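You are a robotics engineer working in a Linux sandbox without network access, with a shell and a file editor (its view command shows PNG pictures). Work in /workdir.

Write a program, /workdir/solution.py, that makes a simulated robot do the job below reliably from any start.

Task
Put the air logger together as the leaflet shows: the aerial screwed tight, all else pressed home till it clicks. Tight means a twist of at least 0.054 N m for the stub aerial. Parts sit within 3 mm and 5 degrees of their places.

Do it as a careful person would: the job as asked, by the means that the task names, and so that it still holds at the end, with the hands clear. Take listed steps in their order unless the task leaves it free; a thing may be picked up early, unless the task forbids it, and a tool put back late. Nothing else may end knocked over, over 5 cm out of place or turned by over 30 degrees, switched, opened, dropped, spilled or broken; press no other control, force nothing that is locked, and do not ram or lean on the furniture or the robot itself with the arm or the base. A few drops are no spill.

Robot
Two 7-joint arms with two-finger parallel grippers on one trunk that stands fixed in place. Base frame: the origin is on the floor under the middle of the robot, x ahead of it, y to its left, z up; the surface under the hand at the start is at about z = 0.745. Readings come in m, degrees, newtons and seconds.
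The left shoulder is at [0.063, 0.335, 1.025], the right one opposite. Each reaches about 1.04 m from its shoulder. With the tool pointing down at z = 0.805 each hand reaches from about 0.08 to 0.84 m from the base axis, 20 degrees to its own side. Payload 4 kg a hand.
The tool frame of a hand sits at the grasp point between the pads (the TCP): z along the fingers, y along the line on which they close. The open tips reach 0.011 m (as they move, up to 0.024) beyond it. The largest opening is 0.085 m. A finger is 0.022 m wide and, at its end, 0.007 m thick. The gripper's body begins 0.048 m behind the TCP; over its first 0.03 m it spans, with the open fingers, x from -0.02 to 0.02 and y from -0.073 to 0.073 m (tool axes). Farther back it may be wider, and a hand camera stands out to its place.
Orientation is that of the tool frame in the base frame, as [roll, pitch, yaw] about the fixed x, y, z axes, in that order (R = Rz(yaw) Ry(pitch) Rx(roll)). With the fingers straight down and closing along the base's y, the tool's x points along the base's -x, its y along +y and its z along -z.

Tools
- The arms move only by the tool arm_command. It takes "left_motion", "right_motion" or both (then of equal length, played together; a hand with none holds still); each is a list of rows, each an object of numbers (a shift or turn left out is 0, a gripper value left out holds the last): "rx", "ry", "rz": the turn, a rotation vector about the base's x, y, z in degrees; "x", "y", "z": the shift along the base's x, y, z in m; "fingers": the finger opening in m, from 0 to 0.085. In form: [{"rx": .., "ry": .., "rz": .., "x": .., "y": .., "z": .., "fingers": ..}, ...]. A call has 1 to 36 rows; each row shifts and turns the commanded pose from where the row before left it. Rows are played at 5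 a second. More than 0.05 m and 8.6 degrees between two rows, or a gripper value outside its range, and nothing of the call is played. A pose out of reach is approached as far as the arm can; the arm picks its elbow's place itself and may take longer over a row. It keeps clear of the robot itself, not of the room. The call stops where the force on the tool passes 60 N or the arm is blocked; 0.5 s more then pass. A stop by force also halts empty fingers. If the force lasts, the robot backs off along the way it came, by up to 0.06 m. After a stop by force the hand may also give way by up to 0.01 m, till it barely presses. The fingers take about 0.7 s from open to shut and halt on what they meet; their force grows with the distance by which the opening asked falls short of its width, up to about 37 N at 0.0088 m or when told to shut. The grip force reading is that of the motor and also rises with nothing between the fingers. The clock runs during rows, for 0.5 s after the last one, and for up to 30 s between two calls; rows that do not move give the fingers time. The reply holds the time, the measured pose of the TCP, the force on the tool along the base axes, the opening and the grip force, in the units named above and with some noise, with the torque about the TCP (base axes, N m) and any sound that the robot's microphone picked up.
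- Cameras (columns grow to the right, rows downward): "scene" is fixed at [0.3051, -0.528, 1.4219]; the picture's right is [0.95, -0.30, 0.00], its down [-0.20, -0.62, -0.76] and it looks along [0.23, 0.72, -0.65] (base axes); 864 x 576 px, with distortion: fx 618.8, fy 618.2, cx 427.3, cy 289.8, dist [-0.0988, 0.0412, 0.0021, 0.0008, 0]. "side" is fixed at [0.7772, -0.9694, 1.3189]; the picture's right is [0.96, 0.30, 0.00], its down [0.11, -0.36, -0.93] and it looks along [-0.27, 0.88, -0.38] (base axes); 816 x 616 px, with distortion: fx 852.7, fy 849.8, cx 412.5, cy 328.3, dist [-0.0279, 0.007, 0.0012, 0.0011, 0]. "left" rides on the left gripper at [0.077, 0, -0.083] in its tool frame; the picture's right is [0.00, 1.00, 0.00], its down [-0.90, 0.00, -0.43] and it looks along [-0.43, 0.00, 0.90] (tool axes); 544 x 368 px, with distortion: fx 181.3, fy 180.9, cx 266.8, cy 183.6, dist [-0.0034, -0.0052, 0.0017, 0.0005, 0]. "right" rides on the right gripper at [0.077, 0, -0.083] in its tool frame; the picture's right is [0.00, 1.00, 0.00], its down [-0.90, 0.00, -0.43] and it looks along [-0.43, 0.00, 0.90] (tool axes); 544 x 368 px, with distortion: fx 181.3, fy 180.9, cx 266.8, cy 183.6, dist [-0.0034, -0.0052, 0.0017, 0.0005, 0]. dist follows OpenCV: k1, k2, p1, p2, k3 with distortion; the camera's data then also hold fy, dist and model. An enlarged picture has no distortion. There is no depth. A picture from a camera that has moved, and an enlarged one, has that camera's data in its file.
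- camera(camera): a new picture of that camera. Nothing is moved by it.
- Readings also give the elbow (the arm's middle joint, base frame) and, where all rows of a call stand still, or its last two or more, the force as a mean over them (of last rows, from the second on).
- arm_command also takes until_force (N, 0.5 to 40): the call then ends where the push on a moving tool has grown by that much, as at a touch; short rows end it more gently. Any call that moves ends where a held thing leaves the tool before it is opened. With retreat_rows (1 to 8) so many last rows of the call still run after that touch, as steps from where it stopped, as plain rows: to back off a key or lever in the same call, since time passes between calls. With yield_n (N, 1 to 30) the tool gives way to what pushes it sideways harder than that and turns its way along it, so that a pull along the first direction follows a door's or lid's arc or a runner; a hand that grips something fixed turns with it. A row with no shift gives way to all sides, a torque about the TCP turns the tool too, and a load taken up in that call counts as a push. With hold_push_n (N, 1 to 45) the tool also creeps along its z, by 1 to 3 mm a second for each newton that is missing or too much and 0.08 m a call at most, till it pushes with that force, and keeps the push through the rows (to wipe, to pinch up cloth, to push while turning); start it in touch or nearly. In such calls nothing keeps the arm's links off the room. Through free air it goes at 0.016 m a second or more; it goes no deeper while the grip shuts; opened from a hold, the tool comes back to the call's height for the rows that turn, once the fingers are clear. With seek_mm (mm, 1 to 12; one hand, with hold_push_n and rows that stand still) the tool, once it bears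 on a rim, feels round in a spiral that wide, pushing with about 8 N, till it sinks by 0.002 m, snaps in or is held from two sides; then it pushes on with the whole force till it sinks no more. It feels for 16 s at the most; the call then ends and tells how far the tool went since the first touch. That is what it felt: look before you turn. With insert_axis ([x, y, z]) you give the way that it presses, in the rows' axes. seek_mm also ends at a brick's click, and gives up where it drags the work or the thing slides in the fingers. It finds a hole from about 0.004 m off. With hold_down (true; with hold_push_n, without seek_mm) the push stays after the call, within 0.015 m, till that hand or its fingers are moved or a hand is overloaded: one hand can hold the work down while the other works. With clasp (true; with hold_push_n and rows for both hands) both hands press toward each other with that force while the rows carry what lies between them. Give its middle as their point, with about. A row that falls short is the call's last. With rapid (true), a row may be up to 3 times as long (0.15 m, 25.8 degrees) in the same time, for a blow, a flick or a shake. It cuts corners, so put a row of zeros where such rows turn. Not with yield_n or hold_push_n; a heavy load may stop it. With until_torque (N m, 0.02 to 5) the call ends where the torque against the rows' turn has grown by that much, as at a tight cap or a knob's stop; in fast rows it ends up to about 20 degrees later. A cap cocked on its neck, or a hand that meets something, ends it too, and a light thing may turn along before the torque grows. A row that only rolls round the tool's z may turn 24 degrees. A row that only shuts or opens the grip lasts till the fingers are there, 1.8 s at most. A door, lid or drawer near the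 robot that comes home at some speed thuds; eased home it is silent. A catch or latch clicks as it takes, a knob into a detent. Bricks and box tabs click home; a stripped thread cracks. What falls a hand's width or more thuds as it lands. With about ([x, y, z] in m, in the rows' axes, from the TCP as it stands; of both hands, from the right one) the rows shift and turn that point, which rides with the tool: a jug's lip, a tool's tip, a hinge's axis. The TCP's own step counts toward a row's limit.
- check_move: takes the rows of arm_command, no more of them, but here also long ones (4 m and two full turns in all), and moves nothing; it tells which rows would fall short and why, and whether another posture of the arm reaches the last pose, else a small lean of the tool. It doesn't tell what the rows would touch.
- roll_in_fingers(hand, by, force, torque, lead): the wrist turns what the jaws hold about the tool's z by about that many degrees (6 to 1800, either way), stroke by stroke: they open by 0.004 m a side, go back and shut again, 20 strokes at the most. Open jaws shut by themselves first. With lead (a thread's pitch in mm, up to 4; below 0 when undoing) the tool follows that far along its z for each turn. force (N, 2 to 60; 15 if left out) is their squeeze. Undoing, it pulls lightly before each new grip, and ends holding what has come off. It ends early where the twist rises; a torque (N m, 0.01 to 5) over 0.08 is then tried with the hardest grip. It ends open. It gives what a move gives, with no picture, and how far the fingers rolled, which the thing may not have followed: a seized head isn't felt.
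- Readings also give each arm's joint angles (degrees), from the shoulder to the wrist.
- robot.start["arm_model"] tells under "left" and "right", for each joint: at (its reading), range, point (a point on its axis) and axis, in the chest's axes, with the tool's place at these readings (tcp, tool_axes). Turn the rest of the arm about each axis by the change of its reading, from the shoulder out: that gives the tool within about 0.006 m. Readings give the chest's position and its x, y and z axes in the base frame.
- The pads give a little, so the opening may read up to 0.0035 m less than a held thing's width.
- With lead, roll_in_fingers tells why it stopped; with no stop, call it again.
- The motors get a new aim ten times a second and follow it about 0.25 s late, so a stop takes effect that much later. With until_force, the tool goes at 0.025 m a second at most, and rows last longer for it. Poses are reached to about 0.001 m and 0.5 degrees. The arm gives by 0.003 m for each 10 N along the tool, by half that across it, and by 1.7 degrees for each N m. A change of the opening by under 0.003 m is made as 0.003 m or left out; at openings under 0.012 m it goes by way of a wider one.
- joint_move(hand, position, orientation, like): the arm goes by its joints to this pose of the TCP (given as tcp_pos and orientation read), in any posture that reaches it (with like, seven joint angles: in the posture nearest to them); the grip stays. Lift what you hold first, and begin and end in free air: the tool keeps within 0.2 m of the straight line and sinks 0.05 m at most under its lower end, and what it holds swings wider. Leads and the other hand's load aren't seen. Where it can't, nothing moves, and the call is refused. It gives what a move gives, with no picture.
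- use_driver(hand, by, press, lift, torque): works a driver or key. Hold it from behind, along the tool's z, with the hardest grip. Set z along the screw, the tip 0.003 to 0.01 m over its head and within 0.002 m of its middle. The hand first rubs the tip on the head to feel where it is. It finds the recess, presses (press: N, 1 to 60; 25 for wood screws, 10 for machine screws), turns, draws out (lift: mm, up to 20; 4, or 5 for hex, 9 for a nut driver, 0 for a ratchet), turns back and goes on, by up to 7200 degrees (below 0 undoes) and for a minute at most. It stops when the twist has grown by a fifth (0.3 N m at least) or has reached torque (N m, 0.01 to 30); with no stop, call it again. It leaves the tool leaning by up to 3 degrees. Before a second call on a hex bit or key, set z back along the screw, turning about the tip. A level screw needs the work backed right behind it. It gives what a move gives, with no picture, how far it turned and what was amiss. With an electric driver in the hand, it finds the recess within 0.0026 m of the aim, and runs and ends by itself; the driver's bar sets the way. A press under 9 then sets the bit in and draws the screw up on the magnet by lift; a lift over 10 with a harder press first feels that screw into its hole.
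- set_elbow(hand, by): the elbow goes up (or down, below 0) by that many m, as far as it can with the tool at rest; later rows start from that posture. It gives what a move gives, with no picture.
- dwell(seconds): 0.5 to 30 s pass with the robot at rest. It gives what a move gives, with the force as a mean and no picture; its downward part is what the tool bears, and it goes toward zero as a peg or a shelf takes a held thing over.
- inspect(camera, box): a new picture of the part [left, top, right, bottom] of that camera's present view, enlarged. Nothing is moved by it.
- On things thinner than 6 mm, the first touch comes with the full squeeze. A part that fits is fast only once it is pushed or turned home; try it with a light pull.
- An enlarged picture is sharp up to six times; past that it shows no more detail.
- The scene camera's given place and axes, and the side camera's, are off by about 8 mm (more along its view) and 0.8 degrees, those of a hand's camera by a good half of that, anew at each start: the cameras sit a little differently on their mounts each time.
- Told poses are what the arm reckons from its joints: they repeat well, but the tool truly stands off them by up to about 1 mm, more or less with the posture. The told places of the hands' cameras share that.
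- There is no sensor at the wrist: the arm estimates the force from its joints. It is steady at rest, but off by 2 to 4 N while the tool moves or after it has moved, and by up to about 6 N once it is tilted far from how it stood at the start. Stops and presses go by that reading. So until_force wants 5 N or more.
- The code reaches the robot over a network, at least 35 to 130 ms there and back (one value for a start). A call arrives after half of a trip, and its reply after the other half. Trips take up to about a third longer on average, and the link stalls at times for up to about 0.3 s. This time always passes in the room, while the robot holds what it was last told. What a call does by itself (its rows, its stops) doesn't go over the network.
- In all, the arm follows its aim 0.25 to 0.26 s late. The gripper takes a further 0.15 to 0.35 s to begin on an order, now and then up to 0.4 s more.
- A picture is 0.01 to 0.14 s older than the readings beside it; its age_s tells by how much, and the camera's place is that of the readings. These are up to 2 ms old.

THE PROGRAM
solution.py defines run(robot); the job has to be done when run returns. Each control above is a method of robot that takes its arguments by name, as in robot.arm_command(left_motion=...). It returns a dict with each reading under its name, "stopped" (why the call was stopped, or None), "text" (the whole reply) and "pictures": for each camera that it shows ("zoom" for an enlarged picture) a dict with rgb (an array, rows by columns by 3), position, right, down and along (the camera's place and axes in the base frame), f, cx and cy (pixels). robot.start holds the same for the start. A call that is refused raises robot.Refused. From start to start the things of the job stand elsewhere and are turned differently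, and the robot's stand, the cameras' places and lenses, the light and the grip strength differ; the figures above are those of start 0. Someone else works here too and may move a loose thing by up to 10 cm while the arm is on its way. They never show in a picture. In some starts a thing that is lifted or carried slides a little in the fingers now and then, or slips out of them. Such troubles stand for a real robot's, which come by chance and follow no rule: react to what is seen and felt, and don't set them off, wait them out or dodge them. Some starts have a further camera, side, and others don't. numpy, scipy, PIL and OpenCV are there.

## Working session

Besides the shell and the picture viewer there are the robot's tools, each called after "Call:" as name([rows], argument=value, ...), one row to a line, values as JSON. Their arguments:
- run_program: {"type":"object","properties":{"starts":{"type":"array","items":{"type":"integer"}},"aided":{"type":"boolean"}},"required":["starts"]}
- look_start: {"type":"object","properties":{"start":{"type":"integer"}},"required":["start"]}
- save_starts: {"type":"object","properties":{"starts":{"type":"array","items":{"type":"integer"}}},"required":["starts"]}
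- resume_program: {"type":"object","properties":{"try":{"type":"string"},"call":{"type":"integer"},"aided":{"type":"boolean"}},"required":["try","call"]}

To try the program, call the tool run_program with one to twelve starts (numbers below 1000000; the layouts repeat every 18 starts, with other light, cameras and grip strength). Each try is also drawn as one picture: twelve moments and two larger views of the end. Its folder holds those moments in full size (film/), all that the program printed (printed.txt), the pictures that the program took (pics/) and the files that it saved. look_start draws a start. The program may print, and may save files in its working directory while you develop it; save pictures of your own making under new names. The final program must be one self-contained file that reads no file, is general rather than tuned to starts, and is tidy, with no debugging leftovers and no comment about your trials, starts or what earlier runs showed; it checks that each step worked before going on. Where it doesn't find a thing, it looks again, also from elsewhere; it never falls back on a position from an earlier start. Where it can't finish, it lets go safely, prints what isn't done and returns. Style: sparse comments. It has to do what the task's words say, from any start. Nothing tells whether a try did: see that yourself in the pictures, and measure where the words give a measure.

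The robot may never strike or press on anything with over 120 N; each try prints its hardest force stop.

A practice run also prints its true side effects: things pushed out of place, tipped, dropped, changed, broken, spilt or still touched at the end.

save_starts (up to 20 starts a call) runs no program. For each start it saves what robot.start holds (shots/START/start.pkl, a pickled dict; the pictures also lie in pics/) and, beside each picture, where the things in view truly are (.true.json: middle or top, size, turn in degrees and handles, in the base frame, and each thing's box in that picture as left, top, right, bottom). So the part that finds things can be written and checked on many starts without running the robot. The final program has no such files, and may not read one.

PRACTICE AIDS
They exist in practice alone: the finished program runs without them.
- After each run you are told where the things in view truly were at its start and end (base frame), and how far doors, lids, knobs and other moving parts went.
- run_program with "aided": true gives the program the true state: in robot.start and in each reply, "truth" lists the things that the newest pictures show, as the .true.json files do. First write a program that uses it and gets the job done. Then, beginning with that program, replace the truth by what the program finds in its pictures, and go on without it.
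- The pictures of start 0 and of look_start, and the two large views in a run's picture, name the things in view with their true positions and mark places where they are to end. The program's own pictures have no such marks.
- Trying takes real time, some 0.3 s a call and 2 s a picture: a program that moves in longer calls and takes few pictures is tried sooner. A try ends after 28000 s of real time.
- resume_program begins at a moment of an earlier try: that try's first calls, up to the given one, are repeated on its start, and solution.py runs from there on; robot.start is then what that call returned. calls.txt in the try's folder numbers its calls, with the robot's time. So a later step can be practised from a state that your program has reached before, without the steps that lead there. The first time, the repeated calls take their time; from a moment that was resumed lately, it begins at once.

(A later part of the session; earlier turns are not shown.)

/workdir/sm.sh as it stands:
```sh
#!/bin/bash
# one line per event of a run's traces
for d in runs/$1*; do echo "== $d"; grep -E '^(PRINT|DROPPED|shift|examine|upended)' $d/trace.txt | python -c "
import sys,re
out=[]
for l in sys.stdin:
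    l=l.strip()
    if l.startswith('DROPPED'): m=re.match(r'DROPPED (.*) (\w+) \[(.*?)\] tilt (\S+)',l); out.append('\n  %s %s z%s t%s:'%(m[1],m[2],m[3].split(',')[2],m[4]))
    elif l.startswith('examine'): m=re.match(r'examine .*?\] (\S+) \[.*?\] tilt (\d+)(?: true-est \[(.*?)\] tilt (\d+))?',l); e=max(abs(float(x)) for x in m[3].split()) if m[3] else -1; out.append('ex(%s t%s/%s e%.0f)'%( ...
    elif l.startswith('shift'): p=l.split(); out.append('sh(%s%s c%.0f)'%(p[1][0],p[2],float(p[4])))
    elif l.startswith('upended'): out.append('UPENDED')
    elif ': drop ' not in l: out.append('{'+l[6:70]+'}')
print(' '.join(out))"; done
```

```bash
cd /workdir; ls; wc -l src/*; ./sm.sh 029 | cut -c1-900
```

```text
build.py
dev.py
dv.py
ed.py
exp
layouts.txt
pics
runs
shots
sm.sh
solution.py
src
src_020
src_024
src_027
src_028
start0
tools.py
  244 src/a_shapes.py
  123 src/b_models.py
  179 src/c_fit.py
  275 src/d_arm.py
  138 src/e_find.py
  236 src/f_bench.py
  233 src/g_hands.py
  323 src/h_job.py
 1751 total
== runs/029_start0

  battery carry z 0.753 t0: ex(0.91 t2/0 e0) {battery: the battery is not where it was} ex(0.97 t1/0 e1) 
  dust sensor lift z 0.753 t0: ex(0.93 t1/0 e1) 
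  display carry z 0.757 t0: ex(0.83 t0/0 e1) 
  gas sensor carry z 0.753 t91: ex(0.61 t99/91 e1) sh(l90 c2) sh(l50 c1) 
  cover carry z 0.759 t0: ex(0.45 t0/0 e19) ex(0.96 t0/0 e1) 
  inlet cap base z 0.759 t90: ex(0.66 t89/90 e1) sh(r-40 c46) 
  menu knob lift z 0.753 t0: ex(0.87 t1/0 e1) 
  aerial carry z 0.751 t93: ex(0.83 t93/93 e1) sh(l50 c4) {LEFT []} {real 2014 cpu 360 pictures 195}
== runs/029_start10

  battery base z 0.765 t0: ex(0.95 t1/0 e0) sh(l0 c20) {dust sensor: the dust sensor is not where it was} {dust sensor: the fingers met something} {dust sensor: the fingers met something} {dust sensor: the fingers met something} {dust sensor: the fingers met something} {dust sensor: the fingers met something} {dust sensor: the fingers met something} {LEFT ['dust sensor', 'display', 'gas sensor', 'cover', 'inlet ca} {real 673 cpu 80 pictures 117}
== runs/029_start4

  battery lift z 0.753 t0: ex(0.87 t0/0 e1) 
  dust sensor carry z 0.753 t0: ex(0.41 t93/0 e9) ex(0.89 t1/0 e1) 
  display carry z 0.757 t0: ex(0.89 t0/0 e1) 
  gas sensor carry z 0.754 t0: ex(0.47 t179/0 e18) ex(0.7 t1/0 e0) sh(r0 c8) 
  cover carry z 0.759 t0: ex(0.99 t0/0 e1) 
  inlet cap carry z 0.753 t0: ex(0.28 t162/0 e81) ex(0.91 t0/0 e1) 
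  menu knob carry z 0.753 t180: ex(0.15 t61/180 e15) ex(0.82 t1/180 e0) UPENDED sh(l140 c3) {REFUSED joint_move it found no way there; nothing moved left [0.} {REFUSED joint_move it found no way there; nothing moved left [0.} {REFUSED joint_move it found no way there; nothing moved left [0.} sh(l50 c9) 
  aerial carry z 0.751 t93: ex(0.78 t93/93 e1) {aerial: the grip missed} ex(0.45 t90/93 e135) ex(0.72 t95/93 e1) {aerial: no hand can get at it} ex(0.44 t90/93 e135) ex(0.74 t93/93 e1) {aerial: the grip missed} ex(0.39 t90/93 e139) ex(0.37 t6/93 e72) ex(0.44 t89/93 e75) ex(0.63 t91/93 e2) {aerial: the aerial is not where it was} ex(0.39 t90/93 e141) ex(0.54 t92/93 e2) ex(0.41 t96/93 e35) ex(0.54 t90/93 e2) ex(0.45 t91/93 e76) ex(0.51 t91/93 e124) ex(0.5 t91/93 e108) ex(0.34 t75/93 e75) {aerial: not found: aerial} ex(0.44 t90/93 e135) ex(0.38 t104/93 e74) ex(0.5 t90/93 e36) ex(0.36 t104/93 e74) ex(0.37 t90/93 e76) ex(0.44 t91/93 e117) ex(0.35 t90/93 e99) ex(0.32 t14/93 e72) {aerial: not found: aerial} {LEFT ['aerial']} {real 2939 cpu 557 pictures 300}
== runs/029_start5

  battery base z 0.753 t0: ex(0.77 t3/0 e1) {battery: the base is not where it was} {battery: it slipped out of the fingers} ex(0.71 t87/90 e1) UPENDED sh(l50 c3) 
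  dust sensor base z 0.759 t21: ex(0.75 t159/21 e1) UPENDED sh(l0 c3) 
  display carry z 0.757 t0: ex(0.5 t5/0 e67) ex(0.7 t0/0 e1) sh(l0 c37) {display: it slipped out of the fingers} ex(0.72 t1/0 e1) 
  gas sensor base z 0.764 t21: ex(0.58 t18/21 e1) ex(0.56 t22/21 e1) ex(0.54 t21/21 e1) ex(0.54 t24/21 e1) ex(0.37 t108/21 e370) ex(0.49 t101/21 e116) ex(0.59 t25/21 e1) ex(0.53 t24/21 e1) ex(0.52 t40/21 e574) {gas sensor: not found: gas sensor} ex(0.58 t21/21 e1) ex(0.4 t94/21 e347) ex(0.51 t24/21 e1) ex(0.35 t97/21 e362) ex(0.47 t101/21 e116) ex(0.57 t20/21 e1) ex(0.56 t24/21 e1) ex(0.54 t48/21 e500) {gas sensor: not found: gas sensor} ex(0.57 t23/21 e1) ex(0.38 t94/21 e368) ex(0.54 t21/21 e1) ex(0.26 t14/21 e361) ex(0.49 t101/21 e116) ex(0.57 t19/21 e1) ex(0.54 t23/21 e1) ex(0.54 t48/21 e509) {gas sensor: not found: gas sensor} ex(0.54 t24/21 e1) ex(0.24 t41/21 e352) ex(0.6 t20/21 e1) sh(r20 c140) {cover: it slipped out of the fingers} ex(0.94 t1/0 e1) 
  cover carry z 0.759 t0: ex(0.87 t1/0 e1) 
  inlet cap carry z 0.753 t0: ex(0.57 t1/0 e0) ex(0.56 t2/0 e1) ex(0.37 t124/0 e157) ex(0.56 t2/0 e1) ex(0.69 t2/0 e1) 
  menu knob carry z 0.787 t0: ex(0.59 t7/0 e1) ex(0.32 t82/0 e38) ex(0.36 t151/0 e450) ex(0.33 t79/0 e39) ex(0.31 t9/0 e284) ex(0.48 t4/0 e1) ex(0.32 t82/0 e39) ex(0.33 t84/0 e38) ex(0.18 t12/0 e123) {menu knob: not found: menu knob} ex(0.34 t82/0 e38) ex(0.28 t11/0 e449) ex(0.35 t99/0 e38) ex(0.3 t10/0 e286) ex(0.66 t2/0 e1) sh(l0 c56) 
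  aerial base z 0.818 t1: ex(0.6 t1/1 e1) ex(0.46 t90/1 e103) ex(0.25 t34/1 e145) ex(0.33 t91/1 e145) ex(0.48 t90/1 e100) ex(0.67 t1/1 e1) {LEFT []} {real 5162 cpu 1147 pictures 442}
== runs/029_start6
ex(0.3 t113/0 e131) ex(0.51 t90/0 e189) ex(0.4 t86/0 e224) ex(0.5 t90/0 e172) ex(0.31 t97/0 e128) ex(0.3 t112/0 e133) {battery: not found: aerial} ex(0.26 t2/0 e119) ex(0.49 t91/0 e188) ex(0.38 t85/0 e221) ex(0.48 t89/0 e175) ex(0.3 t98/0 e128) ex(0.28 t111/0 e133) {battery: not found: aerial} ex(0.26 t2/0 e120) ex(0.54 t90/0 e189) ex(0.36 t15/0 e218) ex(0.5 t90/0 e172) ex(0.29 t1/0 e99) ex(0.26 t3/0 e120) {battery: not found: aerial} ex(0.29 t112/0 e132) ex(0.53 t90/0 e189) ex(0.42 t95/0 e204) ex(0.49 t90/0 e172) ex(0.37 t98/0 e127) ex(0.29 t95/0 e135) {battery: not found: aerial} ex(0.25 t1/0 e120) ex(0.5 t91/0 e189) ex(0.39 t86/0 e224) ex(0.47 t89/0 e174) ex(0.3 t99/0 e127) ex(0.27 t110/0 e133) {battery: not found: aerial} ex(0.26 t2/0 e120) ex(0.53 t90/0 e189) ex(0.4 t85/0 e224) ex(0.44 t87/0 e170) ex(0.31 t97/0 e128) ex(0.27 t86/0 e134) {battery: not found: aerial} ex(0.3 t113/0 e13
== runs/029_start7

  battery base z 0.763 t6: ex(0.78 t6/6 e1) sh(l0 c2) 
  dust sensor carry z 0.753 t0: ex(0.92 t2/0 e0) {display: it slipped out of the fingers} ex(0.95 t1/0 e0) 
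  display carry z 0.757 t0: ex(0.42 t91/0 e59) ex(0.85 t0/0 e1) 
  gas sensor lift z 0.754 t0: ex(0.77 t0/0 e0) 
  cover carry z 0.772 t9: ex(0.44 t9/9 e32) ex(0.92 t10/9 e1) sh(l0 c2) 
  inlet cap carry z 0.753 t180: ex(0.15 t40/180 e29) ex(0.82 t179/180 e1) sh(r140 c5) {inlet cap: the inlet cap is not where it was} ex(0.82 t89/90 e1) {inlet cap: the inlet cap is not where it was} ex(0.84 t89/90 e1) {inlet cap: the inlet cap is not where it was} ex(0.86 t90/90 e1) {inlet cap: the inlet cap is not where it was} ex(0.79 t90/90 e1) {inlet cap: the inlet cap is not where it was} ex(0.88 t89/90 e1) {inlet cap: the inlet cap is not where it was} {LEFT ['inlet cap', 'menu knob', 'aerial']} {real 1938 cpu 432 pictures 199}
== runs/029_start8

  battery base z 0.763 t6: ex(0.96 t6/6 e0) sh(l0 c0) 
  dust sensor carry z 0.753 t0: ex(0.8 t1/0 e0) 
  display lift z 0.757 t0: ex(0.77 t1/0 e1) 
  gas sensor base z 0.766 t0: ex(0.8 t0/0 e0) sh(l0 c59) 
  cover carry z 0.759 t0: ex(0.97 t0/0 e0) 
  inlet cap carry z 0.753 t180: ex(0.34 t164/180 e75) ex(0.64 t179/180 e1) {inlet cap: the arm met something} {inlet cap: the arm met something} {inlet cap: the arm met something} {inlet cap: the arm met something} {inlet cap: the arm met something} {inlet cap: the arm met something} {LEFT ['inlet cap', 'menu knob', 'aerial']} {real 1356 cpu 275 pictures 126}
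== runs/029_start9

  battery carry z 0.753 t0: ex(0.3 t54/0 e18) ex(0.96 t4/0 e0) 
  dust sensor base z 0.765 t0: ex(0.94 t0/0 e0) sh(l0 c4) {display: it slipped out of the fingers} ex(0.74 t1/0 e0) sh(l0 c3) 
  display carry z 0.757 t0: ex(0.82 t1/0 e1) sh(l0 c2) 
  gas sensor base z 0.754 t0: ex(0.88 t0/0 e0) 
  cover carry z 0.775 t10: ex(0.96 t10/10 e1) sh(l0 c0) 
  inlet cap carry z 0.753 t0: ex(0.88 t0/0 e0) 
  menu knob base z 0.789 t0: ex(0.89 t0/0 e0) 
  aerial base z 0.772 t130: ex(0.3 t88/130 e46) ex(0.32 t42/130 e12) ex(0.49 t27/130 e479) ex(0.39 t89/130 e33) ex(0.46 t91/130 e93) ex(0.31 t90/130 e78) ex(0.47 t90/130 e97) ex(0.3 t78/130 e33) ex(0.42 t90/130 e89) {aerial: not found: aerial} ex(0.33 t95/130 e33) ex(0.5 t29/130 e480) ex(0.38 t89/130 e33) ex(0.45 t90/130 e95) ex(0.29 t79/130 e53) ex(0.46 t90/130 e96) ex(0.34 t28/130 e17) ex(0.43 t90/130 e90) {aerial: not found: aerial} ex(0.29 t28/130 e15) ex(0.47 t28/130 e479) ex(0.39 t89/130 e32) ex(0.45 t90/130 e93) ex(0.36 t90/130 e77) ex(0.43 t90/130 e97) ex(0.3 t4/130 e32) ex(0.42 t91/130 e87) {aerial: not found: aerial} ex(0.28 t78/130 e33) ex(0.51 t29/130 e480) ex(0.3 t80/130 e33) ex(0.44 t90/130 e98) ex(0.32 t90/130 e77) ex(0.45 t90/130 e96) ex(0.26 t3/130 e31) ex(0.43 t90/130 e84) {aerial: not found: aerial} ex(0.3 t94/130 e33) ex(0.49 t29/130 e480) ex(0.38 t89/130 e33) ex(0.46
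```

```bash
cd /workdir; cat src/a_shapes.py src/b_models.py
```

```text
"""Assembles the air logger. Lengths are in mm and angles in degrees."""
import math
from contextlib import suppress
from dataclasses import dataclass
from functools import cached_property, lru_cache
from itertools import product

import cv2
import numpy as np
from scipy.optimize import least_squares
from scipy.spatial import ConvexHull
from scipy.spatial.transform import Rotation

TABLE = 745.0
HEADROOM = TABLE + 95


# ---------------------------------------------------------------- poses

def turn(vector):
    return cv2.Rodrigues(np.radians(np.asarray(vector, float)))[0]


def pose(x=0.0, y=0.0, z=0.0, rx=0.0, ry=0.0, rz=0.0):
    T = np.eye(4)
    T[:3, :3] = turn([rx, ry, rz])
    T[:3, 3] = x, y, z
    return T


def placed(position, rotation):
    """A pose from the robot's own units."""
    T = pose(*1000 * np.array(position))
    T[:3, :3] = rotation.as_matrix()
    return T


def twist(T):
    return np.r_[T[:3, 3], Rotation.from_matrix(T[:3, :3]).as_rotvec(degrees=True)]


def inverse(T):
    return np.linalg.inv(T)


def apply(T, points):
    return np.asarray(points, float) @ T[:3, :3].T + T[:3, 3]


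def heading(vector):
    return math.degrees(math.atan2(vector[1], vector[0]))


def wrap(angle):
    return (angle + 180.0) % 360.0 - 180.0


def tilt(T):
    return math.degrees(math.acos(np.clip(T[2, 2], -1.0, 1.0)))


def resting(T, height=0.0):
    """The level pose on the bench under this one."""
    return pose(*T[:2, 3], TABLE + height, rz=heading(T[:, 0]))


def grounded(shape, T):
    """The pose raised or lowered till the shape just touches the bench."""
    return pose(z=TABLE - apply(T, shape.points)[:, 2].min()) @ T


def spun(T, point, vector):
    """The pose turned about one of its points."""
    pivot = apply(T, point)
    return pose(*pivot, *vector) @ pose(*-pivot) @ T


def norm(vector):
    return float(np.linalg.norm(vector))


# ---------------------------------------------------------------- shapes

# A tint is the mix of red, green and blue that is higher inside an edge than outside.
ANY = (0.0, 0.0, 0.0)
LIGHT = (0.33, 0.34, 0.33)
DARK = (-0.33, -0.34, -0.33)
YELLOW = (0.4, 0.4, -0.8)
BLUE = (-0.7, 0.0, 0.7)
RED = (0.8, -0.4, -0.4)
TEAL = (-0.8, 0.4, 0.4)
GREEN = (-0.6, 0.8, -0.2)
ORANGE = (0.7, 0.0, -0.7)
GOLD = (0.8, -0.3, -0.5)
ON_BOARD = (0.2, -0.9, 0.0)
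IN_RIM = (-0.2, 0.9, 0.0)


def circle(radius, x=0.0, count=48):
    angles = np.linspace(0, 2 * np.pi, count, endpoint=False)
    return np.c_[x + radius * np.cos(angles), radius * np.sin(angles)]


def oblong(length, width, x=0.0, corner=0.0):
    angles = np.radians(np.linspace(0, 90, 5) if corner else [45.0])
    arcs = []
    for quarter, (sx, sy) in enumerate([(1, 1), (-1, 1), (-1, -1), (1, -1)]):
        a = angles + quarter * np.pi / 2
        middle = [x + sx * (length / 2 - corner), sy * (width / 2 - corner)]
        arcs.append(middle + corner * np.c_[np.cos(a), np.sin(a)])
    return np.vstack(arcs)


def level(curve, z):
    return np.c_[curve, np.full(len(curve), z)]


def prism(curve, low, high):
    return np.vstack([level(curve, low), level(curve, high)])


def lathe(profile, x=0.0):
    return np.vstack([level(circle(radius, x), z) for radius, z in profile])


def rounded_box(length, width, height, radius):
    layers = []
    for a in np.radians([0, 22.5, 45, 67.5, 90]):
        inset, rise = radius * (1 - math.cos(a)), radius * (1 - math.sin(a))
        curve = oblong(length - 2 * inset, width - 2 * inset, 0, max(radius - inset, 0.01))
        layers += [level(curve, rise), level(curve, height - rise)]
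    return np.vstack(layers)


def resample(ring, lengths, step):
    """Evenly spaced points and directions on a closed polygon."""
    ends = np.cumsum(lengths)
    at = (np.arange(max(8, int(ends[-1] / step))) + 0.5)
    at *= ends[-1] / len(at)
    side = np.searchsorted(ends, at)
    along = (np.roll(ring, -1, axis=0) - ring)[side]
    points = ring[side] + along * (1 - (ends[side] - at) / lengths[side])[:, None]
    return points, along / np.linalg.norm(along, axis=1)[:, None]


class Solid:
    """A convex body: it shows its silhouette if it has a tint, and hides what is behind it."""

    def __init__(self, points, tint=None):
        hull = ConvexHull(points)
        self.points = np.asarray(points, float)[hull.vertices]
        self.planes = np.unique(hull.equations.round(4), axis=0)
        self.tint = tint

    def moved(self, shift):
        return Solid(self.points + shift, self.tint)

    def distance(self, points):
        return (points @ self.planes[:, :3].T + self.planes[:, 3]).max(axis=1)

    def edge(self, eye, step):
        rays = self.points - eye
        ahead = rays.mean(axis=0) / norm(rays.mean(axis=0))
        right = np.cross(ahead, np.eye(3)[np.argmin(abs(ahead))])
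        right /= norm(right)
        depth = rays @ ahead
        flat = rays @ np.c_[right, np.cross(right, ahead)] * (depth.mean() / depth)[:, None]
        order = cv2.convexHull(flat.astype(np.float32), returnPoints=False)[:, 0]
        lengths = np.linalg.norm(np.roll(flat[order], -1, axis=0) - flat[order], axis=1)
        return resample(self.points[order], lengths + 1e-9, step)

    def hides(self, points, eye, margin):
        depth = points @ self.planes[:, :3].T + self.planes[:, 3] - margin
        slope = (eye - points) @ self.planes[:, :3].T
        crossing = -depth / np.where(abs(slope) < 1e-9, 1e-9, slope)
        enter = np.where(slope < 0, crossing, 0.0).max(axis=1)
        leave = np.where(slope >= 0, crossing, 1.0).min(axis=1)
        return enter < leave


class Shell(Solid):
    """A solid that is open underneath."""

    def hides(self, points, eye, margin):
        hidden = super().hides(points, eye, margin)
        if eye[2] < 0:
            mouth = points + (eye - points) * (points[:, 2:] / (points[:, 2:] - eye[2]))
            hidden &= (self.distance(mouth + [0, 0, 5]) > -2) | (self.distance(points) > -1)
        return hidden


class Line:
    """A level curve; for a wall, its height is `facing` where its outside looks at the eye."""

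    def __init__(self, curve, z, tint, facing=None):
        self.curve, self.z, self.tint = curve, z, tint
        self.facing = z if facing is None else facing

    def moved(self, shift):
        return Line(self.curve + shift[:2], self.z + shift[2], self.tint, self.facing + shift[2])

    def edge(self, eye, step):
        lengths = np.linalg.norm(np.roll(self.curve, -1, axis=0) - self.curve, axis=1)
        points, along = resample(self.curve, lengths, step)
        outward = along[:, ::-1] * [1, -1]
        faces = ((eye[:2] - points) * outward).sum(axis=1) > 0
        sense = 1 if eye[2] > self.z else -1
        return np.c_[points, np.where(faces, self.facing, self.z)], level(sense * along, 0.0)


class Shape:
    def __init__(self, *pieces):
        self.pieces = pieces
        self.solids = [p for p in pieces if isinstance(p, Solid)]
        self.edges = [p for p in pieces if p.tint is not None]
        self.points = np.vstack([s.points for s in self.solids])
        self.low, self.high = self.points.min(axis=0), self.points.max(axis=0)
        self.middle = (self.low + self.high) / 2
        self.radius = float(np.linalg.norm(self.points - self.middle, axis=1).max())

    def moved(self, shift):
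        return [piece.moved(np.array(shift)) for piece in self.pieces]

    def distance(self, points):
        return np.min([s.distance(points) for s in self.solids], axis=0)

    @cached_property
    def skin(self):
        """Points spread over the surface."""
        ticks = [np.linspace(a, b, 2 + int((b - a) / 4)) for a, b in zip(self.low, self.high)]
        grid = np.stack(np.meshgrid(*ticks), axis=-1).reshape(-1, 3)
        return grid[abs(self.distance(grid) + 0.5) < 2.0]

    def hides(self, points, eye, margin):
        return np.any([s.hides(points, eye, margin) for s in self.solids], axis=0)

    def outline(self, eye, step):
        """Points, directions, tints and piece numbers of the edges that the eye sees."""
        found = [piece.edge(eye, step) for piece in self.edges]
        points, along = (np.vstack(column) for column in zip(*found))
        piece = np.repeat(np.arange(len(found)), [len(p) for p, _ in found])
        tints = np.array([edge.tint for edge in self.edges])[piece]
        seen = ~self.hides(points, eye, -0.08)
        return points[seen], along[seen], tints[seen], piece[seen]
# ---------------------------------------------------------------- the kit

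@dataclass(eq=False)
class Part:
    name: str
    shape: Shape
    period: float           # the turn after which it looks the same; 0 if round
    seat: tuple = None      # where its foot ends up on the base
    width: float = 0.0      # between the fingers
    tips: float = 0.0       # height of the fingertips over its foot
    entry: float = 0.0      # height over the seat at which it can first touch
    inside: float = 0.0     # height over the seat below which it has surely entered
    rim: np.ndarray = None  # outside of its socket
    mark: str = None        # the end that bears a dark label, fan or bore


def socket(outside, inside, chamfer, x):
    pads = [Line(oblong(1.56, 5.2, x + 3 * k), BOARD, GOLD) for k in (-1.5, -0.5, 0.5, 1.5)]
    return [Line(outside, RIM, ON_BOARD, BOARD), Line(inside, BOARD, IN_RIM, RIM - chamfer), *pads]


def box_socket(length, width, x):
    return socket(oblong(length + 4.6, width + 4.6, x), oblong(length + 0.4, width + 0.4, x), 0.5, x)


def cover_shape(wall, hole):
    slots = [oblong(1.5, 19.3, 51 + 4 * k, 0.6) for k in (-1.5, -0.5, 0.5, 1.5)]
    holes = [circle(3.85, -78), circle(10.25, -18), circle(4, 72), oblong(27.8, 21.7, 22, 1.2)]
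    return Shape(Shell(prism(oblong(180.1, 58.1, 0, 4.1), 0, 28), wall),
                 Line(oblong(174, 52, 0, 1), 0, hole),
                 *[Line(curve, z, hole) for curve in holes + slots for z in (28, 26)])


BOARD, SEAT, RIM = 7.0, 7.6, 10.5
BASE = Part("base", Shape(
    Solid(prism(oblong(180, 58, 0, 4), 0, 5)), Line(oblong(164, 50, 0, 3), BOARD, GREEN),
    *box_socket(26, 42, -55), *box_socket(36, 36, -18), *box_socket(32, 26, 22),
    *socket(circle(11, 53), circle(8.75, 53), 0, 53),
    Solid(lathe([(2.8, BOARD), (2.8, 39.1), (1.8, 40.1)], -78), ANY),
    Solid(lathe([(3, BOARD), (3, 44), (2, 45)], 72), ANY),
    Solid(prism(oblong(11.8, 11.8, 72), BOARD, 14.3), ANY)), 360)
BATTERY = Part("battery", Shape(Solid(rounded_box(26, 41.9, 16.85, 2), YELLOW)),
               180, (-55, 0, SEAT), 42, 7, 3, 2.4, oblong(30.6, 46.6, -55), "top")
DUST = Part("dust sensor", Shape(
    Solid(rounded_box(35.85, 35.85, 16.1, 0.9), BLUE), Line(circle(11), 16.1, ORANGE)),
    90, (-18, 0, SEAT), 36, 7, 3, 2.4, oblong(40.6, 40.6, -18), "top")
DISPLAY = Part("display", Shape(
    Solid(rounded_box(32, 26, 21.3, 0.9), RED), Solid(prism(oblong(30, 23.9), 21.3, 23.2), ANY)),
    180, (22, 0, SEAT), 26, 8, 3, 2.4, oblong(36.6, 30.6, 22))
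GAS = Part("gas sensor", Shape(
    Solid(lathe([(7.9, 0), (8.5, 0.6), (8.5, 6)]), ORANGE), Line(circle(8.2), 6, BLUE),
    Solid(lathe([(8.2, 6), (8.2, 13.5), (6.5, 18.1)]), ANY),
    Line(circle(6.5), 18.1, ANY), Line(circle(5.5), 18.1, ANY)),
    0, (53, 0, SEAT), 16.4, 7, 3, 2.4, circle(11, 53))
COVER = Part("cover", cover_shape(LIGHT, DARK), 360, (0, 0, 6), 58, 8, 40, 4.5)
CAP = Part("inlet cap", Shape(
    Solid(lathe([(13.45, 6), (13.45, 14.7), (12, 16.1)]), TEAL), Line(circle(12), 16.1, ANY),
    Solid(lathe([(9, 0), (10, 1), (10, 6)]), ANY), Line(circle(9), 0, ANY)), 0, (-18, 0, 28.4), 27, 7.5, 6, 4)
KNOB = Part("menu knob", Shape(Solid(lathe([(9.95, 0), (9.95, 14.3), (9.4, 15.5)]), DARK)),
            0, (72, 0, 35), 19.6, 4, 11, 6, mark="foot")
AERIAL = Part("aerial", Shape(
    Solid(lathe([(6.9, 0), (6.9, 12)]), ANY),
    Solid(lathe([(6.2, 12), (6.2, 30.5), (4, 75.5), (2.5, 77.8)]), DARK)),
    0, (-78, 0, 35), 12.4, 14, 6, 4.6)
HOLDER = Part("aerial holder", Shape(
    Solid(prism(oblong(50, 50), 0, 4)), Line(oblong(49.4, 49.4, 0, 1), 4.7, LIGHT),
    Solid(prism(circle(2.5), 4, 14))), 90)
PERCHED = Shape(*HOLDER.shape.pieces, *AERIAL.shape.moved((0, 0, 6)))
SHADED_COVER = cover_shape(ANY, ANY)

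MODULES = [BATTERY, DUST, DISPLAY, GAS]
STEPS = MODULES + [COVER, CAP, KNOB, AERIAL]


@lru_cache(None)
def logger(fitted):
    """The base with these parts on it."""
    pieces = list(BASE.shape.pieces)
    for part in fitted:
        pieces += part.shape.moved(part.seat)
        if part.rim is not None:
            pieces.append(Solid(prism(part.rim, BOARD, RIM)))
    return Shape(*pieces)


# ---------------------------------------------------------------- the hand, in its tool frame

def fingertip(opening):
    """How far the tips reach beyond the TCP; the fingers swing on parallel links."""
    return math.sqrt(57.15 ** 2 - (opening / 2 - 5.5) ** 2) - 32.85


def block(x, y, z):
    return np.array([(a, b, c) for a in x for b in y for c in z], float)


PALM = [Solid(block((-38, 38), (-38, 38), (-62, -140))),
        Solid(block((-66, -30), (-24, 24), (-62, -115))),
        Solid(block((40, 102), (-24, 24), (-92, -190))),
        Solid(np.vstack([block([88], (-24, 24), [-60]), block((58, 102), (-24, 24), [-80])]))]


@lru_cache(None)
def hand_shape(opening, palm=True):
    tip, inner = fingertip(opening), opening / 2
    pad = np.vstack([block((-11, 11), (inner, inner + 7.5), [tip]),
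                     block((-11, 11), (inner, inner + 8.5), [tip - 38])])
    finger = np.vstack([block((-9, 9), (inner + 7, inner + 10), [tip - 8]),
                        block((-13.5, 13.5), (inner + 7, inner + 16), [tip - 28]),
                        block((-13.5, 13.5), (inner + 2, inner + 31), [tip - 48])])
    links = np.vstack([block((-19.5, 19.5), (inner + 1, inner + 24), [tip - 38]),
                       block((-19.5, 19.5), (inner - 2, inner + 31), [tip - 52]),
                       block((-19.5, 19.5), (8, 64 + opening / 10), (-62, -92))])
    sides = [Solid(p * [1, side, 1]) for p in (pad, finger, links) for side in (1, -1)]
    return Shape(*sides, *(PALM if palm else PALM[:2]))


def pointing(position, yaw, lean=0.0):
    """Fingers down, the camera standing out toward `yaw`; a lean lifts the camera."""
    T = pose(*position, rz=yaw) @ pose(ry=-lean)
    return T @ np.diag([1.0, -1.0, -1.0, 1.0])
```

```bash
cd /workdir; cat src/c_fit.py src/d_arm.py
```

```text
# ---------------------------------------------------------------- fitting shapes to pictures

class View:
    """An enlarged picture, its camera's pose and the things that block it."""

    def __init__(self, picture, camera, blockers=()):
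        self.rgb = cv2.GaussianBlur(picture["rgb"].astype(np.float32), (0, 0), 0.9)
        self.f, self.centre = picture["f"], np.array([picture["cx"], picture["cy"]])
        self.size = np.array(self.rgb.shape[1::-1])
        self.camera, self.blockers = camera, list(blockers)
        grain = np.median(abs(self.rgb[:, 2:] - self.rgb[:, :-2])) / 2
        self.floor = 0.4 + 1.6 * grain

    def project(self, points):
        local = apply(inverse(self.camera), points)
        depth = np.maximum(local[..., 2:], 1e-3)
        return local[..., :2] / depth * self.f + self.centre, local

    def within(self, pixels, margin=0):
        return ((pixels >= margin) & (pixels <= self.size - 1 - margin)).all(axis=-1)

    def sample(self, image, pixels):
        pixels = np.clip(pixels, -1e4, 1e4).astype(np.float32)
        return cv2.remap(image, pixels[..., 0], pixels[..., 1], cv2.INTER_LINEAR,
                         borderMode=cv2.BORDER_REPLICATE)

    def scale(self, point):
        """Millimetres per pixel at a point."""
        return max(self.project(point)[1][2], 30.0) / self.f

    def blocked(self, points, margin=1.0):
        hidden = np.zeros(len(points), bool)
        for shape, T in self.blockers:
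            back = inverse(T)
            hidden |= shape.hides(apply(back, points), apply(back, self.camera[:3, 3]), margin)
        return hidden

    def outline(self, shape, T, spacing=5.0):
        """Visible edge points in the room, their inward picture normals, tints and pieces."""
        step = spacing * self.scale(apply(T, shape.middle))
        points, along, tints, piece = shape.outline(apply(inverse(T), self.camera[:3, 3]), step)
        points, along = apply(T, points), along @ T[:3, :3].T
        pixels = self.project(points)[0]
        tangent = self.project(points + 0.1 * along)[0] - pixels
        normals = tangent[:, ::-1] * [1, -1] / (np.linalg.norm(tangent, axis=1)[:, None] + 1e-9)
        keep = self.within(pixels, 3)
        keep[keep] = ~self.blocked(points[keep])
        return points[keep], normals[keep], tints[keep], piece[keep]

    def edges(self, pixels, normals, tints, reach):
        """Offsets and strengths of the edge peaks along each normal."""
        steps = np.arange(-reach - 2, reach + 3)
        across = pixels[:, None] + steps[:, None] * normals[:, None]
        along = normals[:, None, ::-1] * [2.5, -2.5]
        colour = np.mean([self.sample(self.rgb, across + k * along) for k in (-1, 0, 1)], axis=0)
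        change = (colour[:, 2:] - colour[:, :-2]) / 2
        signal = np.where(tints.any(axis=1)[:, None], np.einsum("nsc,nc->ns", change, tints),
                          np.linalg.norm(change, axis=2) / 1.7)
        before, here, after = signal[:, :-2], signal[:, 1:-1], signal[:, 2:]
        peak = (here > before) & (here >= after) & (here > self.floor)
        shift = (after - before) / (2 * np.maximum(2 * here - before - after, 1e-6))
        return steps[2:-2] + np.where(peak, shift, 0.0), np.where(peak, here, 0.0)


@dataclass
class Fit:
    T: np.ndarray
    score: float
    spread: np.ndarray = None


FREE = 1e3
RESTING = (FREE, FREE, 0.005, 0.005, 0.005, 5.0)
ROUGH = (FREE, FREE, 8.0, 1.5, 1.5, 5.0)
LOOSE = (FREE, FREE, FREE, 8.0, 8.0, 8.0)


def refine(shape, views, T, sigma=RESTING, frame=None, reaches=(3.0, 1.5, 0.7, 0.4)):
    """Moves a shape onto its edges. `sigma` is how far it may go in `frame`, per axis."""
    if frame is None:
        frame = pose(*apply(T, shape.middle))
    rest, prior = inverse(frame) @ T, np.diag(1 / np.square(sigma))
    shift, score = np.zeros(6), 0.0
    for reach in reaches:
        moved, pivot = frame @ pose(*shift) @ rest, frame @ pose(*shift[:3])
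        seen = [edge_rows(shape, view, moved, pivot, reach) for view in views]
        seen = [rows for rows in seen if rows is not None]
        if not seen:
            return Fit(T, 0.0)
        step = np.zeros(6)
        for narrowing in (1.0, 0.7, 0.5, 0.35, 0.25):
            normal, pull, hits = prior.copy(), -prior @ shift, []
            for slopes, offsets, strengths, span, floor, scale in seen:
                width = max(span * narrowing, 0.8)
                gaps = offsets - (slopes @ step)[:, None]
                best = np.argmax(np.sqrt(strengths) / (1 + (gaps / width) ** 2), axis=1)
                pick = np.arange(len(best)), best
                weight = strengths[pick] / (strengths[pick] + 3 * floor)
                weight /= (1 + (gaps[pick] / width) ** 2) ** 2
                weight *= 250 / max(len(best), 40)
                normal += slopes.T @ (slopes * weight[:, None])
                pull += slopes.T @ (weight * offsets[pick])
                near = abs(gaps) < max(1.2, 0.2 / scale)
                hits.append((near & (strengths > 1.5 * floor)).any(axis=1))
            step = np.linalg.solve(normal + 1e-3 * np.eye(6), pull)
        shift += step
        hits = np.concatenate(hits)
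        score = hits.sum() / max(len(hits), 25)
    return Fit(frame @ pose(*shift) @ rest, float(score), np.linalg.inv(normal))


def edge_rows(shape, view, T, frame, reach):
    points, normals, tints, _ = view.outline(shape, T)
    if len(points) < 6:
        return None
    pixels, local = view.project(points)
    scale = view.scale(points.mean(axis=0))
    span = int(np.clip(reach / scale, 2, 40))
    offsets, strengths = view.edges(pixels, normals, tints, span)
    slope = np.c_[normals, -(normals * local[:, :2]).sum(axis=1) / local[:, 2]]
    slope = slope * view.f / local[:, 2:] @ view.camera[:3, :3].T @ frame[:3, :3]
    lever = np.radians(apply(inverse(frame), points))
    return np.c_[slope, np.cross(lever, slope)], offsets, strengths, span, view.floor, scale


class Sweep:
    """A picture's blurred edges, against which a shape is tried in many places at once."""

    def __init__(self, view, point, step):
        cell = step / view.scale(point)
        self.view, self.shrink, self.fields = view, min(1.0, 1.5 / cell), {}
        small = cv2.resize(view.rgb, None, fx=self.shrink, fy=self.shrink, interpolation=cv2.INTER_AREA)
        small = cv2.GaussianBlur(small, (0, 0), max(0.6 * cell * self.shrink, 0.5))
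        self.dy, self.dx = np.gradient(small, axis=(0, 1))

    def scores(self, shape, T, shifts):
        view, total = self.view, np.zeros(len(shifts))
        length = 2 * np.pi * shape.radius / view.scale(apply(T, shape.middle))
        points, normals, tints, _ = view.outline(shape, T, max(3.0, length / 70))
        if len(points) < 12:
            return total
        pixels = view.project(points[:, None] + shifts)[0]
        inside, pixels = view.within(pixels), (pixels + 0.5) * self.shrink - 0.5
        for tint in set(map(tuple, tints)):
            if tint not in self.fields:
                self.fields[tint] = edge_field(self.dx, self.dy, np.array(tint), 2.2 + view.floor)
            rows = (tints == tint).all(axis=1)
            nx, ny = normals[rows].T
            want = np.c_[nx, ny] if any(tint) else np.c_[nx * nx - ny * ny, 2 * nx * ny]
            agree = np.einsum("nsc,nc->ns", view.sample(self.fields[tint], pixels[rows]), want)
            total += (np.maximum(agree, 0) ** 2 * inside[rows]).sum(axis=0)
        return total / len(points)


def search(shape, views, poses, radius, step, heights=(0.0,), keep=4):
    """Slides each trial pose over the bench and returns the best matching ones."""
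    sweeps = [Sweep(view, apply(poses[0], shape.middle), step) for view in views]
    ticks = np.arange(-int(radius / step), int(radius / step) + 1) * step
    shifts = np.array([(x, y, z) for x in ticks for y in ticks for z in heights
                       if math.hypot(x, y) <= radius])
    found = []
    for T in poses:
        total = np.mean([sweep.scores(shape, T, shifts) for sweep in sweeps], axis=0)
        for _ in range(math.ceil(keep / len(poses))):
            best = int(np.argmax(total))
            found.append(Fit(pose(*shifts[best]) @ T, total[best]))
            total[np.linalg.norm(shifts - shifts[best], axis=1) < 2.5 * step] = 0
    return sorted(found, key=lambda fit: -fit.score)[:keep]


def edge_field(dx, dy, tint, floor):
    """Edge directions, of unit length where the edge is strong; doubled angles if untinted."""
    if tint.any():
        field = np.dstack([dx @ tint, dy @ tint])
        return (field / np.hypot(np.linalg.norm(field, axis=2), floor)[..., None]).astype(np.float32)
    field = np.dstack([(dx * dx - dy * dy).mean(axis=2), (2 * dx * dy).mean(axis=2)])
    return (field / ((dx * dx + dy * dy).mean(axis=2) + floor ** 2)[..., None]).astype(np.float32)
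# ---------------------------------------------------------------- one arm

class Trouble(Exception):
    """A step went wrong and may be tried again."""


class Slipped(Trouble):
    """The part is no longer in the hand or on its seat."""

    def __init__(self, part, why):
        super().__init__(why)
        self.part = part


class Blocked(Trouble):
    """A move could not be begun."""


def camera_pose(picture):
    axes = np.array([picture["right"], picture["down"], picture["along"]]).T
    return placed(picture["position"], Rotation.from_matrix(axes))


class Arm:
    LINK_RADIUS = 50.0
    LEAST_BEND = 25.0
    SWINGS = (20, 35, 5, 50, -10, 65)

    def __init__(self, robot, hand):
        self.robot, self.hand, self.side = robot, hand, 1 if hand == "left" else -1
        start, model = robot.start, robot.start["arm_model"][hand]
        chest = placed(start["chest position"], Rotation.from_matrix(np.array(start["chest axes"]).T))
        self.zero, self.range = np.array(model["at"]), np.array(model["range"])
        self.points = apply(chest, 1000 * np.array(model["point"]))
        self.axes = np.array(model["axis"]) @ chest[:3, :3].T
        self.home = chest @ placed(model["tcp"], Rotation.from_matrix(np.array(model["tool_axes"]).T))
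        self.shoulder, self.wrist = self.points[1], apply(inverse(self.home), self.points[5])
        self.stretch = norm(self.chain([0, 0, 0, self.LEAST_BEND, 0, 0, 0])[1][5] - self.shoulder)
        self.read(start)
        self.aim = self.tool
        self.lens = start["pictures"][hand]
        self.mount = inverse(self.tool) @ camera_pose(self.lens)
        self.calibrated = False
        self.held, self.hold, self.heard, self.reply = None, None, "", start

    def read(self, reply):
        angles = Rotation.from_euler("xyz", reply[self.hand + "_orientation"], degrees=True)
        self.tool = placed(reply[self.hand + "_tcp_pos"], angles)
        self.joints = np.array(reply[self.hand + "_joint angles"])
        self.opening = 1000 * reply[self.hand + "_opening"]

    def call(self, control, **arguments):
        """Returns why the call stopped early, if it did."""
        try:
            reply = getattr(self.robot, control)(**arguments)
        except self.robot.Refused as refusal:
            raise Blocked(f"the robot refused a move ({refusal})") from None
        self.read(reply)
        self.heard += " " + str(reply.get("heard") or "")
        self.reply = reply
        if any("out of reach" in key for key in reply) and norm(twist(inverse(self.tool) @ self.aim)) > 8:
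            self.aim = self.tool
            raise Trouble("the arm fell short")
        if reply["stopped"]:
            self.aim = self.tool
            if "left the tool" in reply["stopped"] and self.held:
                part, self.held = self.held, None
                raise Slipped(part, "it slipped out of the fingers")
        return reply["stopped"]

    def play(self, rows, **options):
        for first in range(0, len(rows), 36):
            stopped = self.call("arm_command", **{self.hand + "_motion": rows[first:first + 36]},
                                **options)
            if stopped:
                return stopped
        return None

    def move(self, goal, step=25.0, opening=None, rest=1, **options):
        """Goes straight to a pose; returns why it stopped early, if it did."""
        shift = goal[:3, 3] - self.aim[:3, 3]
        spin = twist(goal @ inverse(self.aim))[3:]
        count = max(1, math.ceil(norm(shift) / step), math.ceil(norm(spin) / 7))
        row = dict(zip(("x", "y", "z", "rx", "ry", "rz"), (np.r_[shift / 1000, spin] / count).tolist()))
        if opening is not None:
            row["fingers"] = min(opening, 85) / 1000
        start, self.aim = self.aim, goal
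        stopped = self.play([row] * count + [{}] * rest, **options)
        if stopped and "row's line" in stopped:
            along = shift / norm(shift)
            self.aim = pose(*along * (along @ (self.tool - start)[:3, 3])) @ start
        return stopped

    def go(self, goal, **options):
        if self.move(goal, **options):
            raise Trouble("the hand met something")

    def fingers(self, opening):
        self.play([{"fingers": min(opening, 85) / 1000}])

    def settle(self, goal):
        """Goes to a pose and trims away what the joints leave of the sideways error."""
        self.go(goal, step=12)
        for _ in range(3):
            error = (goal - self.tool)[:2, 3]
            if norm(error) < 0.35:
                break
            self.go(pose(*0.8 * np.clip(error, -1, 1)) @ self.aim)

    def lower(self, depth, force, step=3.0):
        """Goes straight down; True if the push grew by that force on the way."""
        return bool(self.move(pose(z=-depth) @ self.aim, step, until_force=force))

    def burden(self):
        return [(self.held.shape, self.tool @ self.hold)] if self.held else []

    def at(self, T):
        return norm(twist(inverse(self.tool) @ self.drawn_in(T))) < 5

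    # ---- postures

    def chain(self, joints):
        """The tool's pose and each joint's point and axis."""
        T, points, axes = np.eye(4), [], []
        for point, axis, angle in zip(self.points, self.axes, np.asarray(joints) - self.zero):
            points.append(apply(T, point))
            axes.append(T[:3, :3] @ axis)
            link = pose(0, 0, 0, *axis * angle)
            link[:3, 3] = point - link[:3, :3] @ point
            T = T @ link
        return T @ self.home, np.array(points), np.array(axes)

    def solve(self, goal, swing):
        """Joint angles for a pose, with the elbow swung out of its upright plane."""
        outward = heading(apply(goal, self.wrist) - self.shoulder)
        roll = wrap(outward - heading(goal[:, 0]))
        joints = np.array([-self.side * outward, 35, swing, 90, 0, 55, self.side * roll])
        for _ in range(40):
            T, points, axes = self.chain(joints)
            error = np.r_[goal[:3, 3] - T[:3, 3], 5 * twist(goal @ inverse(T))[3:]]
            if norm(error) < 0.2:
                return wrap(joints)
            slopes = np.c_[np.radians(np.cross(axes, T[:3, 3] - points)), 5 * axes].T
            slopes[:, 2] = 0
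            step = np.linalg.solve(slopes.T @ slopes + 0.01 * np.eye(7), slopes.T @ error)
            joints = joints + step * min(1.0, 15 / abs(step).max())
        return None

    def postures(self, goal, now, play):
        """Postures for a pose that keep the shoulder's winding and leave the joints some play."""
        for swing in self.SWINGS:
            joints = self.solve(goal, swing)
            if joints is None:
                continue
            if abs(joints[4]) > 90:
                joints = wrap(joints * [1, 1, 1, 1, 1, -1, 1] + [0, 0, 0, 0, 180, 0, 180])
            mirrored = wrap(joints * [1, -1, 1, 1, 1, 1, 1] + [180, 0, 180, 0, 0, 0, 0])
            for option in (joints, mirrored):
                spare = np.minimum(option - self.range[:, 0], self.range[:, 1] - option)
                change = option - now
                if spare[:6].min() > 6 and spare[6] > play and abs(change[0] + change[2]) < 150 \
                        and max(abs(change[0]), abs(change[2])) < 150:
                    yield option

    def short_by(self, T):
        return norm(apply(T, self.wrist) - self.shoulder) - self.stretch

    def drawn_in(self, T):
        """The nearest pose at that height that is in reach."""
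        outward = np.r_[T[:2, 3] - self.shoulder[:2], 0]
        while self.short_by(T) > 0:
            T = pose(*-3 * outward / norm(outward)) @ T
        return T

    def bulk(self, T):
        """Corner points of the hand and its load."""
        points = hand_shape(round(self.opening)).points
        if self.held:
            points = np.vstack([points, apply(self.hold, self.held.shape.points)])
        return apply(T, points)

    def sweep(self, start, end, count=15):
        """The chain at even steps of a move by joints."""
        return [self.chain(start + share * (end - start)) for share in np.linspace(0, 1, count)]

    def overstep(self, start, end, room):
        """How far a move by joints leaves the free room."""
        worst, lowest = [], []
        for T, points, _ in self.sweep(start, end):
            links = abs(points[2:, 1]).max() + self.LINK_RADIUS - room.side
            worst.append(max(room.overstep(self.bulk(T)), links))
            lowest.append(self.bulk(T)[:, 2].min())
        sinks = min(room.top, lowest[0] - 15, lowest[-1] - 15) - min(lowest)
        return max(max(worst) - worst[0], worst[-1], sinks)

    def route(self, goal, room, play=12):
        """Poses and postures that lead to a goal, by the room's middle if the direct way is too wide."""
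        if self.at(goal):
            return []
        goal, routes = self.drawn_in(goal), []
        leaving, arriving = (self.drawn_in(room.inward(T)) for T in (self.tool, goal))
        for stops in ([goal], [leaving, goal], [arriving, goal], [leaving, arriving, goal]):
            legs, now, worst = [], self.joints, 0.0
            for T in stops:
                best = None
                for joints in self.postures(T, now, play if T is goal else 3):
                    over = self.overstep(now, joints, room)
                    if best is None or over < best[0] - 2:
                        best = over, joints
                    if over < 1:
                        break
                if best is None:
                    break
                worst, now = max(worst, best[0]), best[1]
                legs.append((T, now))
            else:
                routes.append((worst + 2 * len(legs), legs))
                if worst < 1:
                    break
        if not routes:
            raise Blocked("no posture reaches there")
        return min(routes, key=lambda route: route[0])[1]

    def travel(self, goal, room, play=12):
        for T, joints in self.route(goal, room, play):
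            angles = Rotation.from_matrix(T[:3, :3]).as_euler("xyz", degrees=True)
            if self.call("joint_move", hand=self.hand, position=(T[:3, 3] / 1000).tolist(),
                         orientation=angles.tolist(), like=joints.tolist()):
                raise Trouble("the arm met something")
            self.aim = T

    # ---- the hand's camera

    def look(self, points=None, others=()):
        """An enlarged picture that holds these points, or the whole view."""
        height, width = self.lens["rgb"].shape[:2]
        size = np.array([width, height])
        camera, middle, share = self.tool @ self.mount, size / 2, 1.0
        if points is not None:
            local = apply(inverse(camera), points)
            pixels = local[:, :2] / np.maximum(local[:, 2:], 10) * self.lens["f"]
            pixels = np.clip(pixels + [self.lens["cx"], self.lens["cy"]], 0, size)
            middle = (pixels.min(axis=0) + pixels.max(axis=0)) / 2
            share = np.clip((np.ptp(pixels, axis=0) / size).max(), 1 / 5.9, 1.0)
        half = size * share / 2
        middle = np.clip(middle, half, size - half)
        box = np.r_[middle - half, middle + half].round().astype(int).tolist()
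        reply = self.robot.inspect(camera=self.hand, box=box)
        picture = reply["pictures"]["zoom"]
        self.heard += " " + str(reply.get("heard") or "")
        hand = hand_shape(round(self.opening), palm=False), self.tool
        return View(picture, camera, [hand, *others])


@dataclass
class Room:
    """The space that is taken to be free: over the things, and little farther out than they are."""
    side: float = 465.0
    far: float = 560.0
    top: float = HEADROOM

    def beyond(self, points):
        """How far points lie behind the plane in which the leaflet may lean."""
        return max(0.0, (points[:, 0] - 0.6 * (points[:, 2] - TABLE)).max() - self.far)

    def overstep(self, points):
        return max(abs(points[:, 1]).max() - self.side, 3 * self.beyond(points))

    def inward(self, T):
        x, y, z = T[:3, 3]
        limit = self.side - 150
        return pose(min(x, self.far - 20) - x, np.clip(y, -limit, limit) - y,
                    max(z, self.top + 95) - z) @ T
```

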